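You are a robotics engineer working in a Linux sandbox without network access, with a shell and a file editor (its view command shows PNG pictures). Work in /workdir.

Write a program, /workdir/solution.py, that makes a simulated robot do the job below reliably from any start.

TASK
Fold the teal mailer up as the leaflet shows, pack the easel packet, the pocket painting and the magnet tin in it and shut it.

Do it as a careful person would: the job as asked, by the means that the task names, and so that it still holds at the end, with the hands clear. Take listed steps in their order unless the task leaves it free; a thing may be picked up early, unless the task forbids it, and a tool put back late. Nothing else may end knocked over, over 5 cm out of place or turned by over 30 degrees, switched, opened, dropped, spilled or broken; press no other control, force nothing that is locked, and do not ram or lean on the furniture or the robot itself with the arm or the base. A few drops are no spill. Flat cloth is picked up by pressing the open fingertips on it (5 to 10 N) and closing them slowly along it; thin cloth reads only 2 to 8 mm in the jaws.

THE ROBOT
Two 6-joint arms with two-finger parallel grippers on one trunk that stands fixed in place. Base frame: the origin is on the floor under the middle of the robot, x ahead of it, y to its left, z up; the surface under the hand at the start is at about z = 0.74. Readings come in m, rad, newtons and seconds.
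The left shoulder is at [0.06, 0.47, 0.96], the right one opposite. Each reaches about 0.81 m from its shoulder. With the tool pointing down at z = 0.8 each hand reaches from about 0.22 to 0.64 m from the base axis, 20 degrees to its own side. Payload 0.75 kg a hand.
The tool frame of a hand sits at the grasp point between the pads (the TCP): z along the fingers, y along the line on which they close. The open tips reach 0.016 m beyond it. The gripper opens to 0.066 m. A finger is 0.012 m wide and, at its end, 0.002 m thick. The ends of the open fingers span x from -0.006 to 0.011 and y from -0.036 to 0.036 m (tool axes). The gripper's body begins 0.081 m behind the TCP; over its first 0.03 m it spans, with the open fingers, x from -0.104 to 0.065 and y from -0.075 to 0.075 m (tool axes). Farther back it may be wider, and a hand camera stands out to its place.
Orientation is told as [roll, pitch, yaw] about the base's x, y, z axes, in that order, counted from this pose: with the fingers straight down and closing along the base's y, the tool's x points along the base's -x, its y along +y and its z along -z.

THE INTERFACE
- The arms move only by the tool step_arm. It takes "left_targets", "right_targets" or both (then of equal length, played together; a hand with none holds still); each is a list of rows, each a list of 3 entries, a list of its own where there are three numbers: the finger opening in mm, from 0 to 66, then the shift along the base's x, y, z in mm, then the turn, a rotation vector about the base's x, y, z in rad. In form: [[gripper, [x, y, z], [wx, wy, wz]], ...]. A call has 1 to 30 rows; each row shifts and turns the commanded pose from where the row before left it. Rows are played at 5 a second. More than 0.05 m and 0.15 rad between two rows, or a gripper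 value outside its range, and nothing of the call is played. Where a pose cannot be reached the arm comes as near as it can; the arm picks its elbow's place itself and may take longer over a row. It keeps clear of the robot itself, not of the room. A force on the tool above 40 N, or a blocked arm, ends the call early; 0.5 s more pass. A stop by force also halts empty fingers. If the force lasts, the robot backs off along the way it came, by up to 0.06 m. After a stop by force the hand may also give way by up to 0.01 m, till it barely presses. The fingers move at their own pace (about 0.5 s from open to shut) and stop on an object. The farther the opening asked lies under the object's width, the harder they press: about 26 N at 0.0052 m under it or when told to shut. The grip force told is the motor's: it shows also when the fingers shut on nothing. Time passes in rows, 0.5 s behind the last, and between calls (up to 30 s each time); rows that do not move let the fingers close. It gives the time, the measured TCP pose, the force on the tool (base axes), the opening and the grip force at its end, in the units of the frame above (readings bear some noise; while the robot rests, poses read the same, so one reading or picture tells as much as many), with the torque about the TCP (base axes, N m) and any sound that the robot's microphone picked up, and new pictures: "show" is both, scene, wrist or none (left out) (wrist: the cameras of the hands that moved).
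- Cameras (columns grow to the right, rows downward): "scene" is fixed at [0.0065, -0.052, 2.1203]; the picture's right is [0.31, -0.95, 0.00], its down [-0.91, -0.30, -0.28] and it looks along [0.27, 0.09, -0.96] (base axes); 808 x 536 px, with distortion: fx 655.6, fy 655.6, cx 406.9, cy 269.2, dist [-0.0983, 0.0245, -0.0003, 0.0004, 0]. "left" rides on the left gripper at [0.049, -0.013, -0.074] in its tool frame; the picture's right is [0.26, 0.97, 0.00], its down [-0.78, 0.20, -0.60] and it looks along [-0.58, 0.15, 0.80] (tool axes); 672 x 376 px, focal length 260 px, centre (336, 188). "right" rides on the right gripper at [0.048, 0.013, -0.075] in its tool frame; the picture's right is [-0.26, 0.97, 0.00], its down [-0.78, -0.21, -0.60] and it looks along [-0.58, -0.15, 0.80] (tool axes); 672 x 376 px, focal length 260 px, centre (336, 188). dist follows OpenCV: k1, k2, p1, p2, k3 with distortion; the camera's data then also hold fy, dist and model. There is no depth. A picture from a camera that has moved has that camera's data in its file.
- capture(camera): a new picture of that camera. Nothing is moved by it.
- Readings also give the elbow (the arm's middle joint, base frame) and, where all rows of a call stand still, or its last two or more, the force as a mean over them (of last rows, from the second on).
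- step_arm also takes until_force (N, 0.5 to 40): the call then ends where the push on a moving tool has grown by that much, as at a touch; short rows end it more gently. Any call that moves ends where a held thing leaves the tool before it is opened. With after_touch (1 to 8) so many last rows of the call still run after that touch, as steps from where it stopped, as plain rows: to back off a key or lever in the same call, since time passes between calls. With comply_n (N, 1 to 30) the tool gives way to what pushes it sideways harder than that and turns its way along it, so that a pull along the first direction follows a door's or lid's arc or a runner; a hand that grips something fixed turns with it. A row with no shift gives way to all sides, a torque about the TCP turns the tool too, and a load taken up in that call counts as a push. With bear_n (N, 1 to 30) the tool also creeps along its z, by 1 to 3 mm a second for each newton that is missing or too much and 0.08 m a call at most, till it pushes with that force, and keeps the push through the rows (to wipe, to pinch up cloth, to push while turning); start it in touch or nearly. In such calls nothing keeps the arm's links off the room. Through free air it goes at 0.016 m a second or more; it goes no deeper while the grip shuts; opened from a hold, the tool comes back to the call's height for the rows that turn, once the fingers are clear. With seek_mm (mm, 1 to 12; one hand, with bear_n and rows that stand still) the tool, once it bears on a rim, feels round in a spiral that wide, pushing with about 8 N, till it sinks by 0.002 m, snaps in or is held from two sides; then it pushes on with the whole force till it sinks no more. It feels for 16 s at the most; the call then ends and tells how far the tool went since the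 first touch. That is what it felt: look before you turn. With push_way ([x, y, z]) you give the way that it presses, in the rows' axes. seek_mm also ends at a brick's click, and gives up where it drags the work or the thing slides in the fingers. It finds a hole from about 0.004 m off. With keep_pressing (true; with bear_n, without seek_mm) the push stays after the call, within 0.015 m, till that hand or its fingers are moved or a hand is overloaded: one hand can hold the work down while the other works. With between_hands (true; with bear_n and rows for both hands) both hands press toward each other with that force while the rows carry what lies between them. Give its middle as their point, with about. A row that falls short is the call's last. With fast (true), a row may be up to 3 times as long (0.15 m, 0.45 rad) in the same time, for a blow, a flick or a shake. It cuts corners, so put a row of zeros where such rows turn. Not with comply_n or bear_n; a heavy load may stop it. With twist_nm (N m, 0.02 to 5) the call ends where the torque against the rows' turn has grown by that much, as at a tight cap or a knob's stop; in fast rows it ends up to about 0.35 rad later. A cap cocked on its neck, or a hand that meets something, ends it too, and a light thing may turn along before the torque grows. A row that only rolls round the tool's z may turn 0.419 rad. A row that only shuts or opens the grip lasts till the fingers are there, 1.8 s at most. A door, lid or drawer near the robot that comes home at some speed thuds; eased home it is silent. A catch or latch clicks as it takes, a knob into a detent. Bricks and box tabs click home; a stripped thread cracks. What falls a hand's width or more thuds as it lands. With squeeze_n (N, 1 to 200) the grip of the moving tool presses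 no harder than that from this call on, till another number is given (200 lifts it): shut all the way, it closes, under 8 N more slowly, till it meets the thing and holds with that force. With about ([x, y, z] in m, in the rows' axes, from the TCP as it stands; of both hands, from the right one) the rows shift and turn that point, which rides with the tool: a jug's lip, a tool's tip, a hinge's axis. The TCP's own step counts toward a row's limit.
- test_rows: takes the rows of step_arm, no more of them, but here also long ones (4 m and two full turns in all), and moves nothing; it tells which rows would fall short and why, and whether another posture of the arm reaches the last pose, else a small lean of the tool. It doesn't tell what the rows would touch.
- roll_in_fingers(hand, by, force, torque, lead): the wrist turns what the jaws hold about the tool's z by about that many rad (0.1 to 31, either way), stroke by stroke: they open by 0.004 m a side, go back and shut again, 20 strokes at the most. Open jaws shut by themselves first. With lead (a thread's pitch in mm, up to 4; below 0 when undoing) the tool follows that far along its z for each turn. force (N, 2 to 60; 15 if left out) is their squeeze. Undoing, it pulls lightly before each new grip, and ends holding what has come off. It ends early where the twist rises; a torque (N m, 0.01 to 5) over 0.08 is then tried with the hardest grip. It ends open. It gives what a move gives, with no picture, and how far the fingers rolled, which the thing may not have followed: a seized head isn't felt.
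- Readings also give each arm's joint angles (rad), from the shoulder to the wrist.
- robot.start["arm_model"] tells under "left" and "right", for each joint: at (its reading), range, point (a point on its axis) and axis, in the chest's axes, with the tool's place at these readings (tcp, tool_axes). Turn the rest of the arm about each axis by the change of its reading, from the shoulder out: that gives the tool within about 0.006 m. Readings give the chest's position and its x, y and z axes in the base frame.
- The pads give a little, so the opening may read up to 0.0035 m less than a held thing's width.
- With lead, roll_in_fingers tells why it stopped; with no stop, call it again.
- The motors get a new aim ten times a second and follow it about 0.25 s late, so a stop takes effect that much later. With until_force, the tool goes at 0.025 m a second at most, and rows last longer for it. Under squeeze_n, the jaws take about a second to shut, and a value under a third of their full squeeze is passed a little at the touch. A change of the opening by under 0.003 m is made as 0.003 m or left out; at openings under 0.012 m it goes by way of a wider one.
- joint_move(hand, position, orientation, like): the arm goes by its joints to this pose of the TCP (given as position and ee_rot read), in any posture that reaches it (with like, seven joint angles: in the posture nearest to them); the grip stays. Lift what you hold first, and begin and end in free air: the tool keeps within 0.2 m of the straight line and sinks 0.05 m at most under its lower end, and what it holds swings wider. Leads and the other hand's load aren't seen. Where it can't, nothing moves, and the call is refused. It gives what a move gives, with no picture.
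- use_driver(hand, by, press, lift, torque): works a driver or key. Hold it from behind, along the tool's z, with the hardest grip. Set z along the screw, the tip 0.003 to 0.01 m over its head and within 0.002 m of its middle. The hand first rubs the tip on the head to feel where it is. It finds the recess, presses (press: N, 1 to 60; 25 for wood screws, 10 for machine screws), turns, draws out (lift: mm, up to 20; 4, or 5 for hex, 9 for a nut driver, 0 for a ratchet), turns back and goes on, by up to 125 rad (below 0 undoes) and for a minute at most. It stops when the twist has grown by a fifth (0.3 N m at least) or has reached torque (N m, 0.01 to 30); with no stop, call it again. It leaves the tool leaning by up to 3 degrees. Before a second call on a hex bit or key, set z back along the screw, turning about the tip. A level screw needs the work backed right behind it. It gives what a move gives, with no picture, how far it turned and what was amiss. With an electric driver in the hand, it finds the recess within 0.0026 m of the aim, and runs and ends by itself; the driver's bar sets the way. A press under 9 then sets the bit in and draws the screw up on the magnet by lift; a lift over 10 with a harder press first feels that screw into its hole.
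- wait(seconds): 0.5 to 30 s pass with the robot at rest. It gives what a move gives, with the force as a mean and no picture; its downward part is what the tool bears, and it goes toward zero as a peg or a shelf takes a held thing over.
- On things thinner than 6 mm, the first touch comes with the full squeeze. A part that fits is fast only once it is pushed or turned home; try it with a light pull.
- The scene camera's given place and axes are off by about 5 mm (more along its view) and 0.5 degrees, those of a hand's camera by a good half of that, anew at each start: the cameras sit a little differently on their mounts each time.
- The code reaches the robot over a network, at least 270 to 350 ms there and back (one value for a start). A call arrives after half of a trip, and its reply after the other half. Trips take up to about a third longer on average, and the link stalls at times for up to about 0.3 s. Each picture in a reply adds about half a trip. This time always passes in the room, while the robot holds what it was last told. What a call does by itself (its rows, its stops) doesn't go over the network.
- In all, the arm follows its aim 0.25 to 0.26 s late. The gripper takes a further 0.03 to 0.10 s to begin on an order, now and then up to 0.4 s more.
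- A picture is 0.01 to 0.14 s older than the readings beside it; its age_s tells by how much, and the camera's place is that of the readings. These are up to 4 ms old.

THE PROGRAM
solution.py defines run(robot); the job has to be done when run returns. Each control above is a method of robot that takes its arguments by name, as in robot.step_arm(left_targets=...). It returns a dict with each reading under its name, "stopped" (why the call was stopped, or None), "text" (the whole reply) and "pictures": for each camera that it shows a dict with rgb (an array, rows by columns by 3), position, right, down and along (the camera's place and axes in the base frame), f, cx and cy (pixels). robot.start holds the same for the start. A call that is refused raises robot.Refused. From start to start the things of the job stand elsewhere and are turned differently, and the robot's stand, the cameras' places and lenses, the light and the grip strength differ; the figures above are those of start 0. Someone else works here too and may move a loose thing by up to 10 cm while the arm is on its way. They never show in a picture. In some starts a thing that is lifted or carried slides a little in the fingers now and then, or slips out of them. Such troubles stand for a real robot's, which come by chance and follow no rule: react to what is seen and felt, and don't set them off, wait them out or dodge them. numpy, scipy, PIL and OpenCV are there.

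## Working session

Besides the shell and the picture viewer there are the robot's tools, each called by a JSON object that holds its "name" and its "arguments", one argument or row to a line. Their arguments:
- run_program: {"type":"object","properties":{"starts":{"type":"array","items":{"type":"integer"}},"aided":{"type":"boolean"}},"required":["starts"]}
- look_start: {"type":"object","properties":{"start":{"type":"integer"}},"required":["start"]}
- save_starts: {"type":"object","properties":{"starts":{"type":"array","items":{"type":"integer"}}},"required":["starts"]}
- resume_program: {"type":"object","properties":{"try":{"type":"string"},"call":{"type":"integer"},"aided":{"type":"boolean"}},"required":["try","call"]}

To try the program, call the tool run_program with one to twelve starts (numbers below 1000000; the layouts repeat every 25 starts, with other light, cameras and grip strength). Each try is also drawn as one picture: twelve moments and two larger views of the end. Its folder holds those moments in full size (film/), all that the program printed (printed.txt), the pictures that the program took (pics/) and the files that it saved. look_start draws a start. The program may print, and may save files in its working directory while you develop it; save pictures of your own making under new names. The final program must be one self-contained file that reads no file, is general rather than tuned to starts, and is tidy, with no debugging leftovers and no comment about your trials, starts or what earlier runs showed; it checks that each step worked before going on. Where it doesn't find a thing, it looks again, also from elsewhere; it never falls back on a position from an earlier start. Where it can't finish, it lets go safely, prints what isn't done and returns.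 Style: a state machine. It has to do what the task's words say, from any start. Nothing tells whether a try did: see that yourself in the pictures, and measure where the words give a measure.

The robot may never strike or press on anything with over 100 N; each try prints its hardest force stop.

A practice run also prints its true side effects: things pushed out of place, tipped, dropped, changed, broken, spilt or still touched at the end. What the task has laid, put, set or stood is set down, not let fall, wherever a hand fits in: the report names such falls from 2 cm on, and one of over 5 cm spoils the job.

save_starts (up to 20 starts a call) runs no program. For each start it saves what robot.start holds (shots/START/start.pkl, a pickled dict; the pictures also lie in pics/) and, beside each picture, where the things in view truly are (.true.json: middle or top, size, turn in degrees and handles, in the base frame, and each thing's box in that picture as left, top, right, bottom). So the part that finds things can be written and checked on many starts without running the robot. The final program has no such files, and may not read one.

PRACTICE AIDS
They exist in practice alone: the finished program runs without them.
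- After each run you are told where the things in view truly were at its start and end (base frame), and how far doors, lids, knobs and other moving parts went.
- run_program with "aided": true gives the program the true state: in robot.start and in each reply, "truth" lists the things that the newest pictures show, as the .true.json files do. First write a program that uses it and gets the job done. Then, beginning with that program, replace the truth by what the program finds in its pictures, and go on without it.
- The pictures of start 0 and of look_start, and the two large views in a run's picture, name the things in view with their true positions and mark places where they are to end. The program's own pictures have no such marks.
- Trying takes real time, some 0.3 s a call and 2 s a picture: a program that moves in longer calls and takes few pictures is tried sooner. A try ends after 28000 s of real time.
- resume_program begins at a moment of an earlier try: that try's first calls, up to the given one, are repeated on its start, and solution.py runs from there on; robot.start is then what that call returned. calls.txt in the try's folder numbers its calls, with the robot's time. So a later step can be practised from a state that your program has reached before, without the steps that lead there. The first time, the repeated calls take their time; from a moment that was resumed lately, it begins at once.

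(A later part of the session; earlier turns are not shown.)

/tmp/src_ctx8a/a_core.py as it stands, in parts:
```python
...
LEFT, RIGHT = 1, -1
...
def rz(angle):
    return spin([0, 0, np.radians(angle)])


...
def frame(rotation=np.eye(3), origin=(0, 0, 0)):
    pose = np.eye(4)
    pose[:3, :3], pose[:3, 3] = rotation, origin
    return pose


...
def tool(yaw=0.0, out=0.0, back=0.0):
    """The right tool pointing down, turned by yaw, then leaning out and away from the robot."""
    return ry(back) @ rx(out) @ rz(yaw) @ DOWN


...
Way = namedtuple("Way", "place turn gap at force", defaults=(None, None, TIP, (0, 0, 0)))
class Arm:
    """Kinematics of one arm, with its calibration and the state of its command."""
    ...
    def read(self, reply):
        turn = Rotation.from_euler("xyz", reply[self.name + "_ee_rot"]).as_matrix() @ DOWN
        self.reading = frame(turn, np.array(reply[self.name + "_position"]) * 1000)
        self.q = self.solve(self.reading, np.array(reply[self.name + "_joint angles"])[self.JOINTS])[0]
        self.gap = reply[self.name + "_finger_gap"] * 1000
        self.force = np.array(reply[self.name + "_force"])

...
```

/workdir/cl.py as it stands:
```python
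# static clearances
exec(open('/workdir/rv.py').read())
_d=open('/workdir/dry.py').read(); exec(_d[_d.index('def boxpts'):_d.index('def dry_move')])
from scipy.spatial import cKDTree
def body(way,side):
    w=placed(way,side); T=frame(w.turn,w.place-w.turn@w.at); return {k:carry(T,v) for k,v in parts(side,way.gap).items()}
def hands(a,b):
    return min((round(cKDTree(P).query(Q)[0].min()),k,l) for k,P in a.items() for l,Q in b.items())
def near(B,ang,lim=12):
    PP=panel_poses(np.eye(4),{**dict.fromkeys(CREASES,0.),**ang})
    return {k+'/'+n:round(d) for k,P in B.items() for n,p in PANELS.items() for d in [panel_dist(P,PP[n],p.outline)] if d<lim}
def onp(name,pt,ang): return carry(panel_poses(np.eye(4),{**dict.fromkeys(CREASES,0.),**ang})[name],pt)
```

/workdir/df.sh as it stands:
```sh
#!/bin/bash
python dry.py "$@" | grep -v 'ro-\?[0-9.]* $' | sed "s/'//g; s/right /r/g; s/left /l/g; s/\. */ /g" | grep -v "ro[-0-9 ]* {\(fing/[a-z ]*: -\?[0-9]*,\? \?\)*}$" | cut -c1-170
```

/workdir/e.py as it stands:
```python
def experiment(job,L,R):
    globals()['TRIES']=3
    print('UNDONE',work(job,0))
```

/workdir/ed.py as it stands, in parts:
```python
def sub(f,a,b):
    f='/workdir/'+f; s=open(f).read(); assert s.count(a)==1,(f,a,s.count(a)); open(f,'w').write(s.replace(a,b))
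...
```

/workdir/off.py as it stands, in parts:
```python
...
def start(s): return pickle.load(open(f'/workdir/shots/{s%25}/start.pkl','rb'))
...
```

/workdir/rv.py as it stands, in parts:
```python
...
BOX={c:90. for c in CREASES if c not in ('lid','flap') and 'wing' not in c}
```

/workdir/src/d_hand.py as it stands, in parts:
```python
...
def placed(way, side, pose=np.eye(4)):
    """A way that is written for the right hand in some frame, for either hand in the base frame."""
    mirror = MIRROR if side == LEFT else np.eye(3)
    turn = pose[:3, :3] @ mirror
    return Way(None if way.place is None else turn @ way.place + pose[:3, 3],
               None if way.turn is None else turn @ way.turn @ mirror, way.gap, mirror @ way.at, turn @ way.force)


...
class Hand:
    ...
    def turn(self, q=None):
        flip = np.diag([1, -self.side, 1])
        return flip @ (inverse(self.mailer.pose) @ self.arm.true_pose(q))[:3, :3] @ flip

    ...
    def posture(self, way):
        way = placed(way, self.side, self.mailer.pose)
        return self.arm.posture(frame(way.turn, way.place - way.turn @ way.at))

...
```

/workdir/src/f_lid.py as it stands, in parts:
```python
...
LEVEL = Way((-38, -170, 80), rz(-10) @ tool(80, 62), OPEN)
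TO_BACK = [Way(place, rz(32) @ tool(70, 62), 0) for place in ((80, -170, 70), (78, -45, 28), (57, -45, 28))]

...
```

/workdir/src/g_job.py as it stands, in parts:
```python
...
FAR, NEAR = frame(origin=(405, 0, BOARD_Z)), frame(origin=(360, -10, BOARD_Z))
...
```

```bash
cd /workdir && cat src/a_core.py src/d_hand.py
```

```text
"""Fold the teal mailer, pack three things into it and shut it.

Lengths are in mm, crease and tool angles in degrees, joint angles in rad.
The mailer's frame has its origin on the board under the middle of the floor
panel, x towards the lid, y to the left and z up.
"""
from collections import namedtuple
from contextlib import suppress

import cv2
import numpy as np
from scipy.optimize import least_squares, minimize
from scipy.spatial.transform import Rotation

LEFT, RIGHT = 1, -1
NAME = {LEFT: "left", RIGHT: "right"}


class Trouble(Exception):
    """A step did not work out."""


class Slip(Trouble):
    """What the jaws held has left them."""


def check(condition, complaint):
    if not condition:
        raise Trouble(complaint)


# ---------------------------------------------------------------- geometry

def skew(v):
    return np.array([[0.0, -v[2], v[1]], [v[2], 0.0, -v[0]], [-v[1], v[0], 0.0]])


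def spin(vector):
    """The rotation matrix of a rotation vector."""
    return cv2.Rodrigues(np.asarray(vector, float))[0]


def spin_of(matrix):
    """The rotation vector of a rotation matrix."""
    return Rotation.from_matrix(matrix).as_rotvec()


def rx(angle):
    return spin([np.radians(angle), 0, 0])


def ry(angle):
    return spin([0, np.radians(angle), 0])


def rz(angle):
    return spin([0, 0, np.radians(angle)])


def sin(angle):
    return np.sin(np.radians(angle))


def cos(angle):
    return np.cos(np.radians(angle))


def unit(v):
    return v / (np.linalg.norm(v, axis=-1, keepdims=True) + 1e-12)


def frame(rotation=np.eye(3), origin=(0, 0, 0)):
    pose = np.eye(4)
    pose[:3, :3], pose[:3, 3] = rotation, origin
    return pose


def inverse(pose):
    return frame(pose[:3, :3].T, -pose[:3, :3].T @ pose[:3, 3])


def carry(pose, points):
    return np.asarray(points, float) @ pose[:3, :3].T + pose[:3, 3]


def nudge(six):
    """A small motion: three shifts in mm and a rotation vector in degrees."""
    return frame(spin(np.radians(six[3:])), six[:3])


def nudge_of(pose):
    return np.r_[pose[:3, 3], np.degrees(spin_of(pose[:3, :3]))]


def yaw_of(pose):
    return np.degrees(np.arctan2(pose[1, 0], pose[0, 0]))


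DOWN = np.diag([-1.0, 1.0, -1.0])


def tool(yaw=0.0, out=0.0, back=0.0):
    """The right tool pointing down, turned by yaw, then leaning out and away from the robot."""
    return ry(back) @ rx(out) @ rz(yaw) @ DOWN


# -------------------------------------------------------------------- arms

TIP = (3.0, 0.0, 16.0)
OPEN = 66.0

# A place for the tool's point `at`, the tool's turn, the finger gap and the force to exert.
Way = namedtuple("Way", "place turn gap at force", defaults=(None, None, TIP, (0, 0, 0)))


class Arm:
    """Kinematics of one arm, with its calibration and the state of its command."""

    JOINTS = [0, 1, 3, 4, 5, 6]
    PLAY = np.radians([0.2, 0.78, 0.6, 0.24, 0.2, 0.38])
    SAG = np.radians([0.0, 0.15, 0.17, 1.3, 0.4, 0.0])
    STIFFNESS = np.array([66.0, 300.0, 250.0, 40.0, 75.0, 14.0])

    def __init__(self, side, start):
        self.side, self.name = side, NAME[side]
        model = start["arm_model"][self.name]
        chest = np.array(start["chest position"]) * 1000
        self.axes = unit(np.array(model["axis"])[self.JOINTS])
        self.points = np.array(model["point"])[self.JOINTS] * 1000 + chest
        self.zero = np.array(model["at"])[self.JOINTS]
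        self.range = np.array(model["range"])[self.JOINTS]
        self.end = frame(spin(spin_of(np.array(model["tool_axes"]).T)), np.array(model["tcp"]) * 1000 + chest)
        self.errors = np.zeros(18)
        self.read(start)
        self.aimed = self.q.copy()
        self.command = self.chain(self.q - self.sag(self.q))[0]
        self.slack = np.zeros(6)
        self.load = np.zeros(3)
        self.gap_aimed = OPEN

    def read(self, reply):
        turn = Rotation.from_euler("xyz", reply[self.name + "_ee_rot"]).as_matrix() @ DOWN
        self.reading = frame(turn, np.array(reply[self.name + "_position"]) * 1000)
        self.q = self.solve(self.reading, np.array(reply[self.name + "_joint angles"])[self.JOINTS])[0]
        self.gap = reply[self.name + "_finger_gap"] * 1000
        self.force = np.array(reply[self.name + "_force"])

    def chain(self, q):
        """The tool's pose as the motors tell it, and a point and the axis of each joint."""
        turn, shift, points, axes = np.eye(3), np.zeros(3), [], []
        for point, axis, angle in zip(self.points, self.axes, q - self.zero):
            points.append(turn @ point + shift)
            axes.append(turn @ axis)
            turn = turn @ spin(axis * angle)
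            shift = points[-1] - turn @ point
        return frame(turn, shift) @ self.end, np.array(points), np.array(axes)

    def solve(self, pose, q):
        """The joint angles near q for a pose, and by how much they miss it."""
        for _ in range(25):
            now, points, axes = self.chain(q)
            miss = np.r_[pose[:3, 3] - now[:3, 3], 200 * spin_of(pose[:3, :3] @ now[:3, :3].T)]
            if np.linalg.norm(miss) < 0.02:
                break
            jac = np.r_[np.cross(axes, now[:3, 3] - points).T, 200 * axes.T]
            step = np.linalg.solve(jac.T @ jac + 9 * np.eye(6), jac.T @ miss)
            q = q + step * min(1.0, 0.4 / (abs(step).max() + 1e-9))
        return q, np.linalg.norm(miss)

    def sag(self, q):
        """How far the links' weight pulls each joint off its command."""
        pose, p, axes = self.chain(q)
        masses = [(1, 0.79, 0.3 * p[1] + 0.7 * p[2]), (2, 0.32, (p[2] + p[3]) / 2), (3, 0.41, (p[3] + p[4]) / 2),
                  (4, 0.115, (p[4] + p[5]) / 2), (5, 0.59, carry(pose, (-24, 0, -91)))]
        torque = np.zeros(6)
        for last, mass, centre in masses:
            lever = (centre - p[:last + 1]) * mass * 0.00981
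            torque[:last + 1] += axes[:last + 1, 1] * lever[:, 0] - axes[:last + 1, 0] * lever[:, 1]
        return torque * self.SAG

    def stand(self, errors):
        foot = frame(origin=self.points[1])
        return foot @ nudge(errors[6:12]) @ inverse(foot)

    def true_pose(self, q=None, errors=None):
        errors = self.errors if errors is None else errors
        return self.stand(errors) @ self.chain((self.q if q is None else q) + np.radians(errors[:6]))[0]

    def joints_for(self, pose, q):
        q, miss = self.solve(inverse(self.stand(self.errors)) @ pose, q + np.radians(self.errors[:6]))
        q = q - np.radians(self.errors[:6])
        if miss > 0.5 or q[2] < 0.42 or (q < self.range[:, 0] + 0.03).any() or (q > self.range[:, 1] - 0.03).any():
            raise Trouble(f"a pose is out of the {self.name} arm's reach")
        return q

    def posture(self, pose):
        """The joint angles for a pose with the tool roughly down, or None."""
        reach = pose[:3, 3] - self.points[1]
        heading = np.arctan2(reach[1], reach[0])
        roll = (heading - np.arctan2(-pose[1, 0], -pose[0, 0]) + np.pi) % (2 * np.pi) - np.pi
        try:
            return self.joints_for(pose, np.array([-self.side * heading, 0.3, 1.5, 0.0, 1.3, -self.side * roll]))
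        except Trouble:
            return None

    def course(self, ways, speed):
        """Cut ways into steps: (joint angles, finger gap, force, the point that exerts it)."""
        steps, q, gap, load = [], self.aimed, self.gap_aimed, self.load
        pose = self.true_pose(q)
        for way in ways:
            at, turn = np.array(way.at, float), pose[:3, :3]
            begin = carry(pose, at)
            shift = np.zeros(3) if way.place is None else way.place - begin
            swing = np.zeros(3) if way.turn is None else spin_of(way.turn @ turn.T)
            gap = gap if way.gap is None else way.gap
            count = int(max(np.linalg.norm(shift) / speed, np.linalg.norm(swing) / 0.115)) + 1
            for part in np.arange(1, count + 1) / count:
                now = spin(swing * part) @ turn
                pose = frame(now, begin + shift * part - now @ at)
                q = self.joints_for(pose, q)
                steps.append((q, gap, load + (way.force - load) * part, at))
            load = np.array(way.force, float)
        return steps

    def row(self, q, gap, load, at):
        """The row for one step, led ahead of the joints' friction, sag and give."""
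        self.slack = np.clip(self.slack + (q - self.aimed) / 0.001, -1, 1)
        pose, points, axes = self.chain(q)
        give = np.cross(axes, carry(pose, at) - points) @ load / 1000 / self.STIFFNESS
        command = self.chain(q - self.sag(q) + self.slack * self.PLAY + give)[0]
        shift = command[:3, 3] - self.command[:3, 3]
        swing = spin_of(command[:3, :3] @ self.command[:3, :3].T)
        shift *= min(1.0, 49.5 / (np.linalg.norm(shift) + 1e-9))
        swing *= min(1.0, 0.149 / (np.linalg.norm(swing) + 1e-9))
        self.command = frame(spin(swing) @ self.command[:3, :3], self.command[:3, 3] + shift)
        self.aimed, self.gap_aimed, self.load = q, gap, load
        return [float(gap), shift.tolist(), swing.tolist()]


class Rig:
    """Both arms, moved along ways that are given in the base frame."""

    def __init__(self, robot):
        self.robot, self.reply, self.clicks = robot, robot.start, 0
        self.arms = {side: Arm(side, robot.start) for side in NAME}

    def call(self, control, **arguments):
        try:
            self.reply = getattr(self.robot, control)(**arguments)
        except self.robot.Refused as refusal:
            raise Trouble(f"{control} was refused: {refusal}")
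        for arm in self.arms.values():
            arm.read(self.reply)
        self.clicks += sum(line.count("click") for line in self.reply["text"].splitlines() if line.startswith("heard"))
        return self.reply

    def jump(self, side, pose):
        """Go to a pose by the joints; after this the commanded pose is known exactly."""
        arm = self.arms[side]
        arm.aimed = arm.q
        q = arm.course([Way(pose[:3, 3], pose[:3, :3], at=(0, 0, 0))], 40)[-1][0]
        command = arm.chain(q - arm.sag(q))[0]
        arm.command, arm.aimed, arm.slack, arm.load = command, q, np.zeros(6), np.zeros(3)
        self.call("joint_move", hand=arm.name, position=(command[:3, 3] / 1000).tolist(),
                  orientation=Rotation.from_matrix(command[:3, :3] @ DOWN).as_euler("xyz").tolist(),
                  like=np.insert(q, 2, 0.0).tolist())

    def regain(self, moving):
        """A stop resets the commands of both arms: set them anew, and let a hand that holds the card press on."""
        holds = {}
        for side, arm in self.arms.items():
            if side not in moving and arm.load.any():
                aimed = arm.true_pose(arm.aimed)
                holds[side] = [Way(carry(aimed, TIP), aimed[:3, :3], force=arm.load * share) for share in (0.5, 1)]
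            self.jump(side, arm.true_pose())
        if holds:
            self.move(holds)

    def move(self, ways, speed=32.0, show="none", **options):
        """Play the ways of one hand or of both, given as {side: [Way, ...]}."""
        courses = {side: self.arms[side].course(ways[side], speed) for side in ways}
        length = max(map(len, courses.values()))
        for first in range(0, length, 30):
            span = range(first, min(first + 30, length))
            rows = {NAME[side] + "_targets": [self.arms[side].row(*steps[min(i, len(steps) - 1)]) for i in span]
                    for side, steps in courses.items()}
            reply = self.call("step_arm", show=show if span.stop == length else "none", **rows, **options)
            if reply["stopped"] or "out of reach" in reply["text"]:
                self.regain(ways)
                reason = reply["stopped"] or "out of reach"
                raise (Slip if "left the tool" in reason else Trouble)(f"a move ended early: {reason}")
        return reply


# ------------------------------------------------------------------- hands

MIRROR = np.diag([1.0, -1.0, 1.0])
TCP = (0.0, 0.0, 0.0)
UP = np.array([0.0, 0.0, 1.0])
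READY = Way((-65, -155, 135), tool(50, 18, 0), OPEN)
BESIDE = Way((-45, -180, 140), tool(62, 18, -10), OPEN)
BODY = np.concatenate([np.stack(np.meshgrid(*[np.linspace(a, b, (b - a) // 14 + 2) for a, b in box]), -1).reshape(-1, 3) for box in (
    ((-15, 15), (-48, 48), (-30, -10)), ((-28, 28), (-58, 58), (-72, -30)), ((-28, 28), (-75, 75), (-98, -72)),
    ((-115, -60), (-24, 24), (-138, -92)), ((40, 65), (-31, 31), (-95, -70)))])


def placed(way, side, pose=np.eye(4)):
    """A way that is written for the right hand in some frame, for either hand in the base frame."""
    mirror = MIRROR if side == LEFT else np.eye(3)
    turn = pose[:3, :3] @ mirror
    return Way(None if way.place is None else turn @ way.place + pose[:3, 3],
               None if way.turn is None else turn @ way.turn @ mirror, way.gap, mirror @ way.at, turn @ way.force)


def moved(way, shift):
    return way._replace(place=np.add(way.place, shift))


def offset(pose, other):
    """How far two poses lie apart, in mm; a degree counts as 2.5 mm."""
    return np.linalg.norm(nudge_of(inverse(pose) @ other) * np.repeat([1, 2.5], 3))


def span(first, last, step=9.0):
    return np.linspace(first, last, int(abs(last - first) / step) + 2)


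class Mailer:
    """What is known of the mailer: its pose, its crease angles and which of them can no longer move."""

    def __init__(self):
        self.pose = None
        self.angles = dict.fromkeys(CREASES, 0.0)
        self.locked = set()

    def lock(self, creases):
        self.locked.update(creases)
        self.angles.update(dict.fromkeys(creases, 89.7))

    def update(self, views, guesses):
        """Fit the state to views and tell how far the mailer has moved; guesses hold (angle, doubt) for some creases."""
        def misfit(state):
            return np.mean([sight.misfit(stacked(*state)) for sight in sights])

        sights, before = [Sight(view) for view in views], self.pose
        expected = {**self.angles, **{crease: angle for crease, (angle, _) in guesses.items()}}
        doubts = {"pose": 4.0, **dict.fromkeys(CREASES, 2.0), **dict.fromkeys(self.locked, 0.01),
                  **{crease: doubt for crease, (_, doubt) in guesses.items()}}
        state = track(sights, before, expected, doubts)
        if misfit(state) > 0.22:
            doubts.update(dict.fromkeys(guesses, 30.0))
            trials = [track(sights, pose, angles, doubts) for angles in (expected, self.angles)
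                      for pose in (before, search_mailer(sights, before, angles))]
            state = max(trials + [state], key=lambda trial: sum(sight.score(stacked(*trial)) for sight in sights))
            check(misfit(state) < 0.35, "the mailer does not look as expected")
        self.pose, self.angles = state
        return offset(before, self.pose)


class Hand:
    """One hand at work on the mailer. All ways are written for the right hand; the left one mirrors them."""

    def __init__(self, rig, mailer, side):
        self.rig, self.mailer, self.side, self.arm = rig, mailer, side, rig.arms[side]

    @property
    def other(self):
        return Hand(self.rig, self.mailer, -self.side)

    def part(self, name):
        return name if name in PANELS else f"{NAME[self.side]} {name.replace('_', ' ')}"

    def angle(self, name):
        return self.mailer.angles[self.part(name)]

    def on(self, name, point, **changed):
        """Where a point of the flat blank lies on its panel, with some crease angles changed."""
        angles = {**self.mailer.angles, **{self.part(key): angle for key, angle in changed.items()}}
        flip = np.array([1, -self.side, 1])
        return carry(panel_poses(np.eye(4), angles)[self.part(name)], flip * point) * flip

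    def where(self, at=TIP):
        flip = np.array([1, -self.side, 1])
        return carry(inverse(self.mailer.pose) @ self.arm.true_pose(), flip * at) * flip

    def turn(self, q=None):
        flip = np.diag([1, -self.side, 1])
        return flip @ (inverse(self.mailer.pose) @ self.arm.true_pose(q))[:3, :3] @ flip

    def squeeze(self, *ways):
        """Shut the jaws along ways; card that gives way in them must not count as lost."""
        try:
            self.go(*ways, speed=1.5)
        except Slip:
            self.go(ways[-1])

    def local(self, pose):
        """The place and the yaw of a pose in the base frame, as the right hand would see them in the mailer's frame."""
        pose = inverse(self.mailer.pose) @ pose
        return pose[:3, 3] * [1, -self.side, 1], -self.side * yaw_of(pose)

    def go(self, *ways, **options):
        return self.rig.move({self.side: [placed(way, self.side, self.mailer.pose) for way in ways]}, **options)

    def posture(self, way):
        way = placed(way, self.side, self.mailer.pose)
        return self.arm.posture(frame(way.turn, way.place - way.turn @ way.at))

    def via(self, way):
        """Ways that lead to a way through the middle of the wrist's range where the tool has far to turn."""
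        q = self.posture(way)
        if q is None or abs(q[5] - self.arm.q[5]) < 2.0:
            return [way]
        return [Way((self.where(way.at) + way.place) / 2, self.turn((q + self.arm.q) / 2), way.gap, way.at), way]

    def ease(self, way):
        """How far the arm keeps from its limits at a way, in rad; below zero where it cannot get there."""
        q = self.posture(way)
        return -1.0 if q is None else min(q[2] - 0.45, q[4] - 0.25, 3.0 - abs(q[5]))

    def room(self, way):
        """How far the hand's body keeps from the mailer at a way."""
        way = placed(way, self.side)
        return min(panel_distance(carry(inverse(pose), (BODY - way.at) @ way.turn.T + way.place), PANELS[name])
                   for name, pose in panel_poses(np.eye(4), self.mailer.angles).items())

    def pause(self, seconds):
        self.rig.call("wait", seconds=seconds)

    def view(self):
        if self.arm.name not in self.rig.reply["pictures"]:
            self.go(Way(None, force=self.arm.load), show="wrist")
        return View(self.rig.reply["pictures"][self.arm.name], self.arm)

    def look(self, *ways, **guesses):
        """Go along ways and update the mailer's state from there; guesses hold (angle, doubt) for creases that moved."""
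        self.go(*ways, show="wrist")
        shift = self.mailer.update([self.view()], {self.part(name): guess for name, guess in guesses.items()})
        check(shift < 35, "the mailer has moved")

    def hold(self, x, y, turn, gap, force=15.0):
        """Press the card onto the board with both fingertips."""
        way = Way((x, y, CARD), turn, gap)
        self.go(*self.via(moved(way, max(20, self.where()[2] - 30) * UP)), moved(way, 20 * UP))
        self.go(way, way._replace(force=-force / 2 * UP), way._replace(force=-force * UP), speed=8)
        check(self.where()[2] < 12, "the fingers did not get down to the card")

    def let_up(self):
        """End a hold. The fingers close in before they rise, since they would lift the mailer by a wall."""
        self.go(Way(None))
        self.go(Way(self.where() + 6 * UP), Way(None, gap=20), Way(None), speed=3)

    def drag(self, way, goal):
        """Slide the mailer, which the jaws grip at a way, to a pose."""
        try:
            self.rig.move({self.side: [placed(way, self.side, goal)]}, speed=8)
        finally:
            grip = placed(way, self.side)
            pose = self.arm.true_pose() @ inverse(frame(grip.turn, grip.place - grip.turn @ grip.at))
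            self.mailer.pose = frame(rz(yaw_of(pose)), (*pose[:2, 3], BOARD_Z))

    def rise(self, height=110.0):
        x, y, z = self.where()
        self.go(Way((x, y, max(z, height))), speed=20)

    def unpinch(self, gap=30.0):
        self.go(Way(None))
        self.go(Way(None, gap=gap))
        self.go(Way(self.where() - 50 * self.turn()[:, 2]), speed=15)

    def back_off(self):
        """Leave whatever the hand is at: a carried thing is lowered first, and the fingers go out along their length."""
        carrying = self.arm.gap_aimed == 0 and self.arm.gap > 25
        if carrying:
            with suppress(Trouble):
                self.go(Way((*self.where()[:2], 3)), speed=5, until_force=10)
        gap = min(OPEN, self.arm.gap + 25) if self.arm.gap > self.arm.gap_aimed + 0.7 else None
        self.go(Way(None))
        self.go(Way(None, gap=gap), squeeze_n=200)
        if abs(self.where()[1]) < 140 or self.where()[2] < 85:
            self.go(Way(self.where() - 60 * self.turn()[:, 2]), speed=15)
        self.rise(125)

    def withdraw(self):
        if self.arm.load.any():
            self.let_up()
        self.rise()
        self.look(READY)

    def lift_edge(self, name, edge, turn, last, push=9.0):
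        """Raise a flat panel a little by pressing one fingertip against its edge, while the other hand leans against that."""
        def braced(ways, shares, speed):
            bracing = [Way(None, force=hold - 0.7 * share * thrust) for share in shares]
            self.rig.move({side: [placed(way, self.side, self.mailer.pose) for way in course]
                           for side, course in ((self.side, ways), (-self.side, bracing))}, speed)

        edge, axis = np.array([*edge, 1.0]), np.array([*PANELS[name if name in PANELS else "right " + name.replace("_", " ")].axis, 0])
        inward, corner, hold = np.cross(axis, UP), (3, -15, 16), self.other.arm.load
        way = Way(self.on(name, edge, **{name: 0}), turn, 30, corner)
        to_hold = MIRROR @ self.other.where() - way.place
        thrust = push * (inward + 0.55 * axis * (to_hold @ axis) / (to_hold @ inward))
        self.go(moved(way, 30 * UP - 8 * inward), moved(way, 15 * UP - 8 * inward))
        self.go(moved(way, -8 * inward), moved(way, -8 * inward)._replace(force=-3 * UP), speed=6)
        check(self.where(corner)[2] < 8, "the finger did not get down to the board")
        shares = (0.2, 0.6, 1.0)
        braced([way._replace(force=share * thrust - 3 * UP) for share in shares] + [way._replace(force=thrust)], shares, 3)
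        shift = inward * np.clip((self.where(corner) - way.place) @ inward, -3, 3)
        arc = []
        for angle in span(0, last, 2.5):
            tilt = spin(axis * np.radians(np.interp(angle, [10, last], [0, last - 30])))
            arc.append(Way(self.on(name, edge, **{name: angle}) + shift, tilt @ turn, 30, corner,
                           spin(axis * np.radians(angle)) @ thrust))
        self.go(*arc, speed=6)
        self.pause(1.5)
        braced([Way(arc[-1].place - 22 * inward, turn, 30, corner)], (0.6, 0.3, 0.0), 8)
```

```bash
cd /workdir && cat src/e_steps.py src/b_mailer.py && cat t12.py && cat build.py
```

```text
# ----------------------------------------------------------------- folding

SIDE = ("outer", "top", "inner", "front_ear", "back_ear")
TO_SIDE = [Way(place, tool(0, 0, -50), 40) for place in ((-50, -85, 92), (-6, -85, 55))]
TO_FRONT = [Way(place, tool(-90, 32), OPEN) for place in ((-90, -160, 110), (-85, 30, 86), (-55, 48, 58))]
BY_EAR = Way((55, -165, 95), tool(0, 15), OPEN)


def hold_in_line(hand):
    """Hold the flat back wall down, in line with the other hand's push on its ear."""
    spots = [(-50, tool(90, 30)), (-62, tool(90, 35)), (-74, tool(90, 38))]
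    if hand.angle("back_ear") > 30:
        spots = [(-18, tool(-90, 17))]
    y, turn = max(spots, key=lambda spot: min(0.2, hand.ease(Way((88, spot[0], 40), spot[1]))))
    hand.hold(88, y, turn, 50, 16)


def lift_back_ear(hand):
    hand.look(BY_EAR)
    hand.lift_edge("back_ear", (85, -135.2), tool(0, 12), 44)
    hand.look(BY_EAR, back_ear=(15, 10))
    check(hand.angle("back_ear") > 8, "a back ear did not lift")


def fold_back_ear(hand, last):
    def way(angle):
        turn = tool(0, np.interp(angle, [60, 150], [40, 32]))
        return Way(hand.on("back_ear", (85, -123, 0), back_ear=angle), turn, 40, (3, -20, 16))

    first = max(4, hand.angle("back_ear") - 20)
    hand.go(moved(way(first), (0, -28, 35)), moved(way(first), (0, -23, 0)), speed=15)
    hand.go(*map(way, span(first, last)), speed=7)
    hand.pause(3)
    hand.go(*map(way, span(last, 60, 18)), moved(way(60), (0, -25, 45)))
    hand.look(BY_EAR, back_ear=(90, 15))


def pinch_ear(hand, lean, ear=90.0, point=(78, -119)):
    """Pinch the standing back ear; gives the way that holds it at any angle of the back wall."""
    def grip(wall, gap=0.0, rise=0.0):
        turn = ry(-wall) @ rx(90 - ear) @ tool(0, 0, max(lean + first, wall - 47) - rise / 6)
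        place = hand.on("back_ear", (*point, CARD / 2), back_ear=ear, back=wall)
        return Way(place - rise * turn[:, 2], turn, gap, (3, 0, 11))

    first = hand.angle("back")
    hand.look(grip(first, 50, 60), back=(first, 4))
    first = hand.angle("back")
    hand.go(grip(first, 50), speed=15)
    hand.go(grip(first))
    check(0.7 < hand.arm.gap < 6, "the back ear is not in the jaws")
    return grip


def slide_by_ear(hand, goal):
    grip, wall = pinch_ear(hand, -5), hand.angle("back")
    hand.drag(grip(wall), goal)
    hand.go(grip(wall, 50))
    hand.look(grip(wall, 50, 60), back=(wall, 4))


def raise_back(hand):
    first = hand.angle("back")
    lean = min(15, 5 + first / 2, 42 - first)
    last = min(97, first + lean + 60)
    grip, rest = pinch_ear(hand, lean), 0.62 * (last - 20)
    hand.go(*map(grip, span(hand.angle("back"), last, 5)), speed=7)
    hand.pause(6)
    hand.go(*map(grip, span(last, rest)), speed=10)
    hand.go(grip(rest, 50))
    hand.look(grip(rest, 50, 60), Way((60, -130, 110), tool(0, 20, -10)), back=(rest, 12), lid=(0, 4))


def behind_front(hand, angle, push=0.0):
    """The way on which a finger drives the front wall: against its edge at first, later behind it."""
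    depth = np.interp(angle, [50, 75], [0, 14])
    place = hand.on("front", (depth - 123, -42, 0), front=angle)
    turn = tool(-90, np.interp(angle, [40, 90], [0, 25]), np.interp(angle, [45, 120], [-14, -8]))
    return Way(place, turn, 30, (3, depth / 10 - 16.4, 2 + depth), push * np.array([cos(angle), 0, -sin(angle)]))


def lift_front(hand):
    hand.look(READY)
    hand.go(Way((-120, -70, 70), tool(-70, 5, -5), 30))
    hand.lift_edge("front", (-123, -34), tool(-90, 0, -12), 46, 14)
    hand.look(Way((-125, -60, 70), tool(-80, 5, -5), OPEN), front=(15, 10))


def raise_front(hand):
    first = hand.angle("front")
    start = moved(behind_front(hand, first), (-8, 0, 0))
    hand.go(moved(start, (0, 0, 25)), start, speed=15)
    hand.go(*[behind_front(hand, angle, np.interp(angle, [40, 60], [3, 0])) for angle in span(first, 100, 5)], speed=8)
    hand.pause(1)
    hand.look(behind_front(hand, 80), behind_front(hand, 60), Way((-105, -45, 45)), Way((-95, -70, 110), tool(-30, 10, 5), OPEN), front=(45, 20))
    check(hand.angle("front") > 32, "the front wall did not rise")


def crease_front(hand, last=148):
    first = hand.angle("front") - 10
    start = behind_front(hand, first)
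    hand.go(moved(start, (0, 0, 35)), start)
    hand.go(*[behind_front(hand, angle) for angle in span(first, last)], speed=10)
    hand.pause(7)
    hand.go(*[behind_front(hand, angle) for angle in span(last, 70, 18)], Way((-70, -60, 105)))
    hand.look(READY, front=(85, 15), front_ear=(-15, 10), **{hand.other.part("front ear"): (-15, 10)})


def fold_front_ear(hand, last=168):
    def way(angle):
        turn = tool(0, np.interp(angle, [20, 70, 120], [0, 22, 30]), np.interp(angle, [20, 70, 120], [-25, 0, 11]))
        return Way(hand.on("front_ear", (-65, -125, -3.5), front_ear=angle, front=84), turn, 0)

    first = hand.angle("front_ear")
    start = way(first - 30)
    hand.go(moved(start, start.turn[:, 2] * -85), start)
    hand.go(*map(way, span(first - 10, last)), speed=7)
    hand.pause(3)
    hand.go(*map(way, span(last, 60, 18)), Way((-20, -140, 100), tool(0, 15, 10)))
    hand.look(READY, front=(80, 6), front_ear=(95, 30))


def right_front(hand):
    def way(angle):
        return Way(hand.on("front", (-108, -62, -4.5), front=angle), tool(0, 12, -25), 0)

    first = hand.angle("front") - 14
    hand.go(moved(way(first), (-20, 0, 45)), way(first))
    hand.go(*map(way, span(first, 94)), speed=6)
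    hand.pause(1.5)
    hand.go(way(75), moved(way(75), (-20, 0, 45)))
    hand.look(READY, front=(87, 6))


def lift_side(hand):
    hand.look(Way((-20, -215, 90), tool(0, 12), OPEN))
    hand.lift_edge("inner", (0, -231.8), tool(0, 12), 54)
    hand.look(Way((-20, -225, 90), tool(0, 20), OPEN), inner=(15, 10))
    check(hand.angle("inner") > 7, "a side wall did not lift")


def raise_side(hand):
    def way(outer, inner):
        place = hand.on("inner", (0, -200, 0), outer=outer, inner=inner)
        return Way(place, tool(0, np.interp(outer, [10, 70], [40, 32])), 50, (3, -25, 16))

    bent = hand.angle("inner") + 12
    hand.go(moved(way(0, 0), (0, -60, 45)), moved(way(0, 0), (0, -38, 6)), speed=20)
    hand.go(way(0, 8), *[way(outer, bent) for outer in span(0, 90)], speed=10)
    hand.pause(3)
    hand.go(*[way(outer, bent - 12) for outer in span(80, 25, 20)], Way((-10, -215, 110)))
    hand.look(Way((-50, -215, 150), tool(0, 20, 5), OPEN), outer=(40, 20), inner=(bent - 12, 6))
    check(hand.angle("outer") > 25, "a side wall did not rise")


def hold_back(hand, wall=87):
    """Hold the back wall up by its ear, a little short of upright, so that a side wall has room to roll in."""
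    grip = pinch_ear(hand, 43 - hand.angle("back"), 80, (109, -107))
    hand.go(*map(grip, span(hand.angle("back"), wall, 5)), grip(wall)._replace(force=-10 * UP), speed=7)
    hand.mailer.angles.update({"back": wall, hand.part("back ear"): 80})
    return grip


def lower_back(hand, grip, wall=46):
    hand.go(*map(grip, span(hand.angle("back"), wall, 5)), speed=5)
    hand.mailer.angles["back"] = wall


def right_back_ear(hand, last=106):
    def way(angle):
        return Way(hand.on("back_ear", (95, -122, -4.5), back_ear=angle), tool(-30, 10, -25), 0)

    first = hand.angle("back_ear") - 20
    hand.go(moved(way(first), (-20, -25, 35)), way(first))
    hand.go(*map(way, span(first, last)), speed=6)
    hand.pause(1)
    hand.go(moved(way(60), (-20, -25, 35)), speed=15)
    hand.look(BESIDE, back_ear=(90, 8))


def astride(z, gap, out=0.0):
    """The way that has one finger on the outside of the side wall and the other inside the mailer."""
    return Way((-10, -89, z), tool(180, out, -8), gap, (3, max(gap, 9) / 2, 16))


def roll_side(hand):
    gap, bent = 20.0, hand.angle("inner") + 8

    def way(outer, top=0.0):
        height = np.interp(outer + bent, [88, 100], [58, 0])
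        place = hand.on("inner", (-10, -173.5 - height, 0), outer=outer, top=top, inner=bent)
        thickness = np.interp(height, [0, 45, 58], [1.5, 19.5, 23])
        turn = tool(np.interp(outer, [40, 75], [165, 180]), np.interp(top, [40, 90], [17, 12]), -8)
        return Way(place, turn, gap, (3, -gap / 2 - thickness, 16 - 0.93 * height))

    first = min(hand.angle("outer"), 88 - bent)
    hand.go(Way((-20, -215, 150), tool(90, 15), gap), moved(way(first), (0, -25, 70)), moved(way(first), (0, -25, 0)))
    hand.go(*map(way, span(first, 91, 5)), speed=10)
    hand.go(*[way(91, top) for top in span(15, 90, 16)], speed=3)
    hand.go(astride(55, 22, 8), astride(45, 26, 8), astride(30, 34, 8), astride(16, 38, 8), speed=4)


def set_tabs(hand):
    """Pinch the double wall shut at its foot and wipe it down, till its tabs click into their slots."""
    for force in (14, 17, 20):
        hand.squeeze(*[astride(17, gap, gap / 5) for gap in (33, 28, 23, 18, 13, 0)])
        hand.go(*[astride(17, 0)] * 3, squeeze_n=force - 5)
        hand.go(astride(8, 0)._replace(force=-force * UP), speed=1.5)
        hand.go(astride(8, 0))
        hand.go(Way(None, gap=38), squeeze_n=200)
        if hand.rig.clicks >= 2:
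            break
        hand.go(astride(17, 38, 6), speed=4)
    hand.rise(95)
    check(hand.rig.clicks, "the tabs of a side wall did not click")


def press_ridge(hand):
    way = Way((-5, -83, 72), tool(90, 5, -22), 0)
    hand.look(Way((-25, -100, 100), tool(150, 10, -20), OPEN), **dict.fromkeys(SIDE, (90, 2)))
    check(hand.angle("outer") > 80, "a side wall has sprung open")
    hand.go(moved(way, (-5, 0, 15)))
    hand.go(way, speed=4)
    for force in (8, 16, 26):
        hand.go(way._replace(force=-force * UP))
    hand.go(way, moved(way, (-8, 0, 25)), speed=10)
    hand.mailer.lock([hand.part(name) for name in SIDE])


def hold_wall(hand, path, force=8.0):
    hand.look(BESIDE)
    hand.go(*path[:-1])
    hand.go(path[-1], speed=15)
    hand.go(Way(None, gap=0))
    check(0.7 < hand.arm.gap < 13, "the wall is not in the jaws")
    hand.go(Way(None, force=-force * UP))


def leave_wall(hand, path):
    hand.go(Way(None))
    hand.go(Way(None, gap=path[-1].gap))
    hand.go(path[-2], speed=15)
    hand.look(*path[-2::-1], BESIDE)


# ------------------------------------------------------------------ mailer

BOARD_Z = 748.8
BOARD_SIZE = np.array([450.0, 820.0])
CARD = 2.9

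Panel = namedtuple("Panel", "parent pivot axis outline")


def mirrored(half):
    """A whole outline from its left half, anticlockwise."""
    half = np.array(half, float)
    return np.r_[half, half[::-1] * [1, -1]]


def cut_panels():
    """The panels of the flat blank, each after the one that it hangs on."""
    panels = {
        "floor": Panel(None, (0, 0), (0, 1), mirrored([(54, 88.2), (-54, 88.2)])),
        "front": Panel("floor", (-54, 0), (0, 1), mirrored([(-54, 85), (-123, 85), (-123, 11.2), (-115, 8), (-112, 2)])),
        "back": Panel("floor", (54, 0), (0, -1), mirrored([(123, 85), (54, 85)])),
        "lid": Panel("back", (123, 0), (0, -1), mirrored([(228, 77), (123, 77)])),
        "flap": Panel("lid", (228, 0), (0, -1),
                      mirrored([(291.1, 52.3), (287.7, 63.2), (278.4, 70.8), (268.4, 72.6), (228, 72.5)])),
    }
    ear = np.array([(121.2, 85), (119.4, 110.6), (105.2, 135.2), (61, 135.2), (57.2, 131.5), (57.2, 85)])
    wing = [(222, 77), (200.4, 137.4), (170.3, 137.4), (150.3, 121.8), (136.9, 106.9), (129.8, 94.5), (124.9, 77)]
    inner = [(51.3, 164.2), (48.4, 231.8), (38, 231.8), (37, 234.8), (18, 234.8), (17, 231.8)]
    inner += [(-x, y) for x, y in inner[::-1]]
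    for side, name in NAME.items():
        for part, parent, pivot, outline in (
                ("front ear", "front", 85, ear[::-1] * [-1, 1]),
                ("back ear", "back", 85, ear),
                ("wing", "lid", 77, wing),
                ("outer", "floor", 88.2, [(55.5, 88.2), (55.5, 157.3), (-55.5, 157.3), (-55.5, 88.2)]),
                ("top", name + " outer", 157.3, [(51.5, 157.3), (51.3, 164.2), (-51.3, 164.2), (-51.5, 157.3)]),
                ("inner", name + " top", 164.2, inner)):
            outline = (np.array(outline, float) * [1, side])[::side]
            panels[f"{name} {part}"] = Panel(parent, (0, pivot * side), (side, 0), outline)
    return panels


PANELS = cut_panels()
BLANK = mirrored([
    (291.1, 52.3), (287.7, 63.2), (278.4, 70.8), (268.4, 72.6), (228, 72.5), (228, 77), (222, 77.3), (200.4, 137.4),
    (170.3, 137.4), (150.3, 121.8), (136.9, 106.9), (129.8, 94.5), (124.9, 77.3), (123, 77), (123, 85), (121.1, 85.1),
    (119.4, 110.6), (105.2, 135.2), (61, 135.2), (55.5, 131.5), (55.5, 160), (51.5, 160), (48.4, 231.8), (38, 231.8),
    (37, 234.8), (18, 234.8), (17, 231.8), (-17, 231.8), (-18, 234.8), (-37, 234.8), (-38, 231.8), (-48.4, 231.8),
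    (-51.5, 160), (-55.5, 160), (-55.5, 131.5), (-61, 135.2), (-105.2, 135.2), (-119.4, 110.6), (-121.1, 85.1),
    (-123, 85), (-123, 11.2), (-115, 8), (-112, 2)])


def panel_poses(pose, angles):
    """Where the flat blank's coordinates of each panel lie when the creases have these angles."""
    poses = {"floor": pose}
    for name, panel in PANELS.items():
        if panel.parent:
            pivot = np.array([*panel.pivot, CARD / 2])
            turn = spin(np.array([*panel.axis, 0]) * np.radians(angles[name]))
            poses[name] = poses[panel.parent] @ frame(turn, pivot - turn @ pivot)
    return poses


def panel_distance(points, panel):
    """How near the nearest of some points, given in the flat blank's coordinates, comes to a panel's bounds."""
    return np.linalg.norm(points - np.clip(points, [*panel.outline.min(0), 0], [*panel.outline.max(0), CARD]), axis=1).min()
exec(open('cl.py').read())
A=Arm(LEFT,start(0)); M=frame(rz(5),(372,-8,BOARD_Z))
for z0 in (20,30,40):
  for psi in (0,30,60):
    for lean in (50,60):
        w=Way((58,-30,22),rz(z0)@tool(psi,lean),0); B=body(w,LEFT); p=placed(w,LEFT,M); q=A.posture(frame(p.turn,p.place-p.turn@p.at))
        n=near(B,{**BOX,'lid':-3,'flap':56,'left wing':88,'right wing':88},20)
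        k={}
        for a,d in n.items(): k[a[:3]]=min(k.get(a[:3],99),d)
        F=B['fing']; F=F[(F[:,1]>50)&(F[:,1]<89)]
        print(z0,psi,lean,None if q is None else q[2:],k,'fing',round(F[:,0].min()-55.5),'board',round(min(P[:,2].min() for P in B.values())))
# build.py exp.py [run_number checkpoint|call]  -> solution.py ;  build.py  -> final
import sys,glob,base64,zlib,pickle
def state(run,ck):
    d=glob.glob(f'runs/{run}') or glob.glob(f'runs/{run}*'); assert len(d)==1,d
    if ck.isdigit(): b=[e['state'] for e in pickle.load(open(d[0]+'/log.pkl','rb')) if e['n']==int(ck)][0]
    else: b=open(f'{d[0]}/ck_{ck}.pkl','rb').read()
    print('resume',d[0][5:],'call',pickle.loads(b)['n']); return b
if __name__=='__main__':
    src=''.join(open(f).read() for f in sorted(glob.glob('src/*.py')))
    if len(sys.argv)>1:
        st=base64.b64encode(zlib.compress(state(*sys.argv[2:4]))).decode() if len(sys.argv)>2 else None
        src+=open('dev.py').read()+f'STATE={st!r}\n'+open(sys.argv[1]).read()
    compile(src,'solution.py','exec'); open('solution.py','w').write(src)
```

```bash
cd /workdir && cat > t12.py <<'EOF'
exec(open('cl.py').read())
A=Arm(LEFT,start(0))
for z0 in (16,22,27,32):
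  for psi in (50,70,85):
    for lean in (55,62):
      for y in (-45,-55):
        ws=[Way(p,rz(z0)@tool(psi,lean),0) for p in ((80,-170,70),(78,y,28),(57,y,28))]
        bad=0
        for d in [(0,0,y_) for y_ in (-8,-4,4,8)]+[(x,y_,w) for x in (-20,20,30) for y_ in (-20,20) for w in (-4,4)]:
            M=NEAR@frame(rz(d[2]),(*d[:2],0))
            ok=True
            for w in ws:
                p=placed(w,LEFT,M); ok&=A.posture(frame(p.turn,p.place-p.turn@p.at)) is not None
            bad+=not ok
        out=[]
        for lid in (-3,45):
            B=body(ws[-1],LEFT)
            n=near(B,{**BOX,'lid':lid,'flap':56,'left wing':88,'right wing':88},20)
            k={}
            for a,d in n.items(): k[a[:3]]=min(k.get(a[:3],99),d)
            out.append(k)
        F=B['fing']; F=F[(F[:,1]>60)&(F[:,1]<89)]
        print(z0,psi,lean,y,'bad',bad,out[0],'fing',round(F[:,0].min()-55.5),'board',round(min(P[:,2].min() for P in B.values())))
EOF
python t12.py
```

```text
16 50 55 -45 bad 0 {'fin': 0, 'rai': 6} fing -12 board 23
16 50 55 -55 bad 0 {'fin': 0, 'rai': 16} fing -10 board 23
16 50 62 -45 bad 0 {'fin': 0, 'rai': 18} fing -10 board 10
16 50 62 -55 bad 0 {'fin': 0} fing -8 board 10
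16 70 55 -45 bad 0 {'fin': 0, 'rai': 19, 'd40': 14} fing -9 board 28
16 70 55 -55 bad 0 {'fin': 0, 'd40': 16} fing -7 board 28
16 70 62 -45 bad 0 {'fin': 0} fing -8 board 15
16 70 62 -55 bad 0 {'fin': 0} fing -7 board 15
16 85 55 -45 bad 0 {'fin': 0, 'd40': 0} fing -10 board 26
16 85 55 -55 bad 0 {'fin': 0, 'd40': 6} fing -9 board 26
16 85 62 -45 bad 0 {'fin': 0, 'd40': 11} fing -8 board 13
16 85 62 -55 bad 0 {'fin': 0, 'd40': 20} fing -7 board 13
22 50 55 -45 bad 0 {'fin': 0, 'rai': 8} fing -7 board 23
22 50 55 -55 bad 0 {'fin': 0, 'rai': 18} fing -6 board 23
22 50 62 -45 bad 1 {'fin': 0} fing -6 board 10
22 50 62 -55 bad 1 {'fin': 0} fing -5 board 10
22 70 55 -45 bad 0 {'fin': 0, 'rai': 19, 'd40': 17} fing -4 board 28
22 70 55 -55 bad 0 {'fin': 0, 'd40': 18} fing -4 board 28
22 70 62 -45 bad 1 {'fin': 0} fing -3 board 15
22 70 62 -55 bad 1 {'fin': 0} fing -3 board 15
22 85 55 -45 bad 0 {'fin': 0, 'd40': 0} fing -6 board 26
22 85 55 -55 bad 0 {'fin': 0, 'd40': 7} fing -6 board 26
22 85 62 -45 bad 1 {'fin': 0, 'd40': 12} fing -4 board 13
22 85 62 -55 bad 1 {'fin': 0, 'd40': 20} fing -4 board 13
27 50 55 -45 bad 2 {'fin': 0, 'rai': 10} fing -4 board 23
27 50 55 -55 bad 1 {'fin': 0} fing -3 board 23
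27 50 62 -45 bad 4 {'fin': 0} fing -2 board 10
27 50 62 -55 bad 4 {'fin': 0} fing -2 board 10
27 70 55 -45 bad 2 {'fin': 0, 'rai': 20, 'd40': 20} fing -1 board 28
27 70 55 -55 bad 1 {'fin': 0} fing -1 board 28
27 70 62 -45 bad 4 {'fin': 0} fing 0 board 15
27 70 62 -55 bad 3 {'fin': 0} fing 0 board 15
27 85 55 -45 bad 2 {'fin': 0, 'd40': 1} fing -3 board 26
27 85 55 -55 bad 1 {'fin': 0, 'd40': 7} fing -3 board 26
27 85 62 -45 bad 4 {'fin': 0, 'd40': 13} fing -1 board 13
27 85 62 -55 bad 2 {'fin': 0} fing -1 board 13
32 50 55 -45 bad 4 {'fin': 0, 'rai': 11} fing -1 board 23
32 50 55 -55 bad 4 {'fin': 0} fing -1 board 23
32 50 62 -45 bad 7 {'fin': 0} fing 0 board 10
32 50 62 -55 bad 5 {'fin': 0} fing 0 board 10
32 70 55 -45 bad 4 {'fin': 2} fing 2 board 28
32 70 55 -55 bad 4 {'fin': 2} fing 2 board 28
32 70 62 -45 bad 7 {'fin': 2} fing 2 board 15
32 70 62 -55 bad 5 {'fin': 2} fing 2 board 15
32 85 55 -45 bad 4 {'fin': 0, 'd40': 0} fing -1 board 26
32 85 55 -55 bad 4 {'fin': 0, 'd40': 7} fing -1 board 26
32 85 62 -45 bad 7 {'fin': 1, 'd40': 14} fing 1 board 13
32 85 62 -55 bad 5 {'fin': 1} fing 1 board 13
```

```bash
cd /workdir && python - <<'EOF'
exec(open('/workdir/ed.py').read())
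sub('f_lid.py','TO_BACK = [Way(place, rz(32) @ tool(70, 62), 0) for place in ((80, -170, 70), (78, -45, 28), (57, -45, 28))]',
 'TO_BACK = [Way(place, rz(yaw) @ tool(66, 58), 0) for place, yaw in (((80, -170, 70), 10), ((76, -48, 28), 20), ((58, -48, 28), 28))]')
EOF
python build.py e.py && python reach.py 3 4 11 && python dry.py 22 | tail -32 | cut -c1-200
```

```text
3 {}
4 {'lift_edge:self.go(moved(way, 30 * UP - 8 * inward), moved(wa': [(0, 0, -8)], 'lift_edge:self.go(moved(way, -8 * inward), moved(way, -8 * i': [(-20, -20, -4), (-20, 20, -4)]}
11 {'tuck_flap:hand.other.go(FLANK, *TO_BACK[:-1])': [(0, 0, -8), (0, 0, -4), (20, -20, -4), (20, 20, -4)]}
349 fold_wing r[ -10. -175.  135.] ro-0.9 
350 fold_wing r[ -10. -175.  135.] ro-0.9 
351 fold_wing r[ 29. -99. 100.] ro-0.7 
352 fold_wing r[ 39. -47. 100.] ro-0.9 {'IDLEfing/front': 2, 'IDLErail/right wing': 4, 'fing/lid': 2, 'fing/right wing': 1}
353 fold_wing r[ 29. -99. 100.] ro-0.7 {'IDLEfing/front': 2, 'fing/lid': 2, 'fing/right wing': 1, 'IDLErail/right wing': 4}
354 fold_wing r[ -10. -175.  135.] ro-0.9 
355 leave_wall l[-55. -48.  58.] ro2.2 {'fing/front': 2}
356 leave_wall l[-55. -48.  58.] ro2.2 
357 leave_wall l[-85. -30.  86.] ro2.2 
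358 leave_wall l[-45. 180. 140.] ro-0.4 
359 - r[ -45. -180.  140.] ro-0.5 
-- shut_lid
360 tuck_flap l[78. 45. 28.] ro-1.7 {'cam/board': 15}
361 tuck_flap l[57. 45. 28.] ro-1.8 {'cam/board': 15, 'fing/back': 2}
362 tuck_flap r[-40. -90. 225.] ro1.9 
363 tuck_flap r[ 48.   9. 207.] ro2.5 
364 tuck_flap r[-18.   9.  95.] ro2.8 {'IDLEfing/back': 2, 'IDLEfing/lid': 6, 'IDLEfing/left back ear': 5, 'IDLEfing/left wing': 8, 'IDLEfing/left outer': 4, 'IDLEfing/left inner': 9, 'IDLEcam/board':
365 tuck_flap r[-15.   9.  87.] ro2.5 {'IDLEfing/back': 2, 'IDLEfing/lid': 7, 'IDLEfing/left back ear': 5, 'IDLEfing/left outer': 4, 'IDLEfing/left inner': 9, 'IDLEcam/board': 15}
366 tuck_flap r[-25.   7.  81.] ro2.4 {'IDLEfing/back': 2, 'IDLEfing/lid': 7, 'IDLEfing/left back ear': 5, 'IDLEfing/left outer': 4, 'IDLEfing/left inner': 9, 'IDLEcam/board': 15, 'fing/flap': 1}
367 tuck_flap r[-26.   7.  77.] ro2.3 {'IDLEfing/back': 2, 'IDLEfing/lid': 7, 'IDLEfing/left back ear': 5, 'IDLEfing/left outer': 4, 'IDLEfing/left inner': 9, 'IDLEcam/board': 15}
368 tuck_flap l[-45. 180. 140.] ro-0.4 {'cam/board': 15}
369 tuck_flap r[-26.   7. 150.] ro2.4 {'rail/lid': 0, 'rail/flap': 0, 'd405/flap': 0, 'cam/flap': 0, 'wrist/flap': 0, 'fing/flap': 0}
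370 look_at_lid r[ -38. -170.   80.] ro-2.7 {'fing/flap': 0}
371 look_at_lid r[ -45. -180.  140.] ro-0.5 
372 press_lid r[-40.  -5. 121.] ro1.1 
373 press_lid r[-40.  -5.  71.] ro1.2 
374 press_lid r[-40.  -5. 121.] ro1.1 
375 look_at_lid r[ -38. -170.   80.] ro-2.7 
376 look_at_lid r[ -45. -180.  140.] ro-0.5 
377 look_over l[-60. 175. 200.] ro-0.2 r[ -60. -175.  200.] ro-0.3 
UNDONE []
rows 4586Traceback (most recent call last):
  File "<stdin>", line 2, in <module>
  File "<string>", line 2, in sub
FileNotFoundError: [Errno 2] No such file or directory: '/workdir/f_lid.py'
```

```bash
cd /workdir && cat ed.py && grep -n "^TO_BACK" src/f_lid.py
```

```text
def sub(f,a,b):
    f='/workdir/'+f; s=open(f).read(); assert s.count(a)==1,(f,a,s.count(a)); open(f,'w').write(s.replace(a,b))
def between(f,a,b,new):
    f='/workdir/'+f; s=open(f).read(); i=s.index(a); j=s.index(b,i+1) if b else len(s); open(f,'w').write(s[:i]+new+s[j:])
7:TO_BACK = [Way(place, rz(32) @ tool(70, 62), 0) for place in ((80, -170, 70), (78, -45, 28), (57, -45, 28))]
```

```bash
cd /workdir && python - <<'EOF'
exec(open('/workdir/ed.py').read())
sub('src/f_lid.py','TO_BACK = [Way(place, rz(32) @ tool(70, 62), 0) for place in ((80, -170, 70), (78, -45, 28), (57, -45, 28))]',
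 'TO_BACK = [Way(place, rz(yaw) @ tool(66, 58), 0) for place, yaw in (((80, -170, 70), 10), ((78, -48, 28), 18), ((58, -48, 28), 27))]')
EOF
python build.py e.py && python reach.py 11 && python dry.py 22 | grep -A3 "shut_lid" | cut -c1-200;  python dry.py 22 | grep  "lift_edge\|lift_front" | cut -c1-200
```

```text
11 {}
-- shut_lid
360 tuck_flap l[78. 48. 28.] ro-1.7 
361 tuck_flap l[58. 48. 28.] ro-1.7 {'fing/back': 0, 'fing/left outer': 1, 'fing/left back ear': 1}
362 tuck_flap r[-40. -90. 225.] ro1.9 
116 lift_front r[ -65. -155.  135.] ro-0.3 
117 lift_front r[-120.  -70.   70.] ro2.3 
118 lift_front r[-116.  -34.   19.] ro2.9 
119 lift_front r[-116.  -34.    4.] ro2.9 {'hands': 35, 'rail/plate': 14}
120 lift_front r[-108.  -34.    4.] ro2.9 l[ 6. 29.  3.] ro2.3 {'hands': 27, 'rail/left back ear': 7}
121 lift_front r[-87. -34.  50.] ro2.6 {'hands': 9, 'IDLEfing/left back ear': 8, 'IDLErail/left back ear': 7}
122 lift_front r[-110.  -34.   54.] ro2.9 l[ 6. 29.  3.] ro2.3 {'hands': 20, 'rail/left back ear': 7}
123 lift_front r[-125.  -60.   70.] ro2.5 
```

```bash
cd /workdir && sed -i 's/hand.lift_edge("front", (-123, -34), tool(-90, 0, -12), 46, 14)/hand.lift_edge("front", (-123, -34), tool(-87, 0, -12), 46, 14)/' src/e_steps.py && python build.py e.py && ./df.sh 1 7 22 | tail -8
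```

```text
251 press_ridge l[-5 83 72 ] ro-0 2 {hands: 19}
252 press_ridge l[-5 83 72 ] ro-0 2 {hands: 19}
-- pack_things
-- fold_lid_parts
343 fold_flap r[ 20 -55 196 ] ro-0 5 {hands: 35}
-- shut_lid
UNDONE []
rows 4579
```

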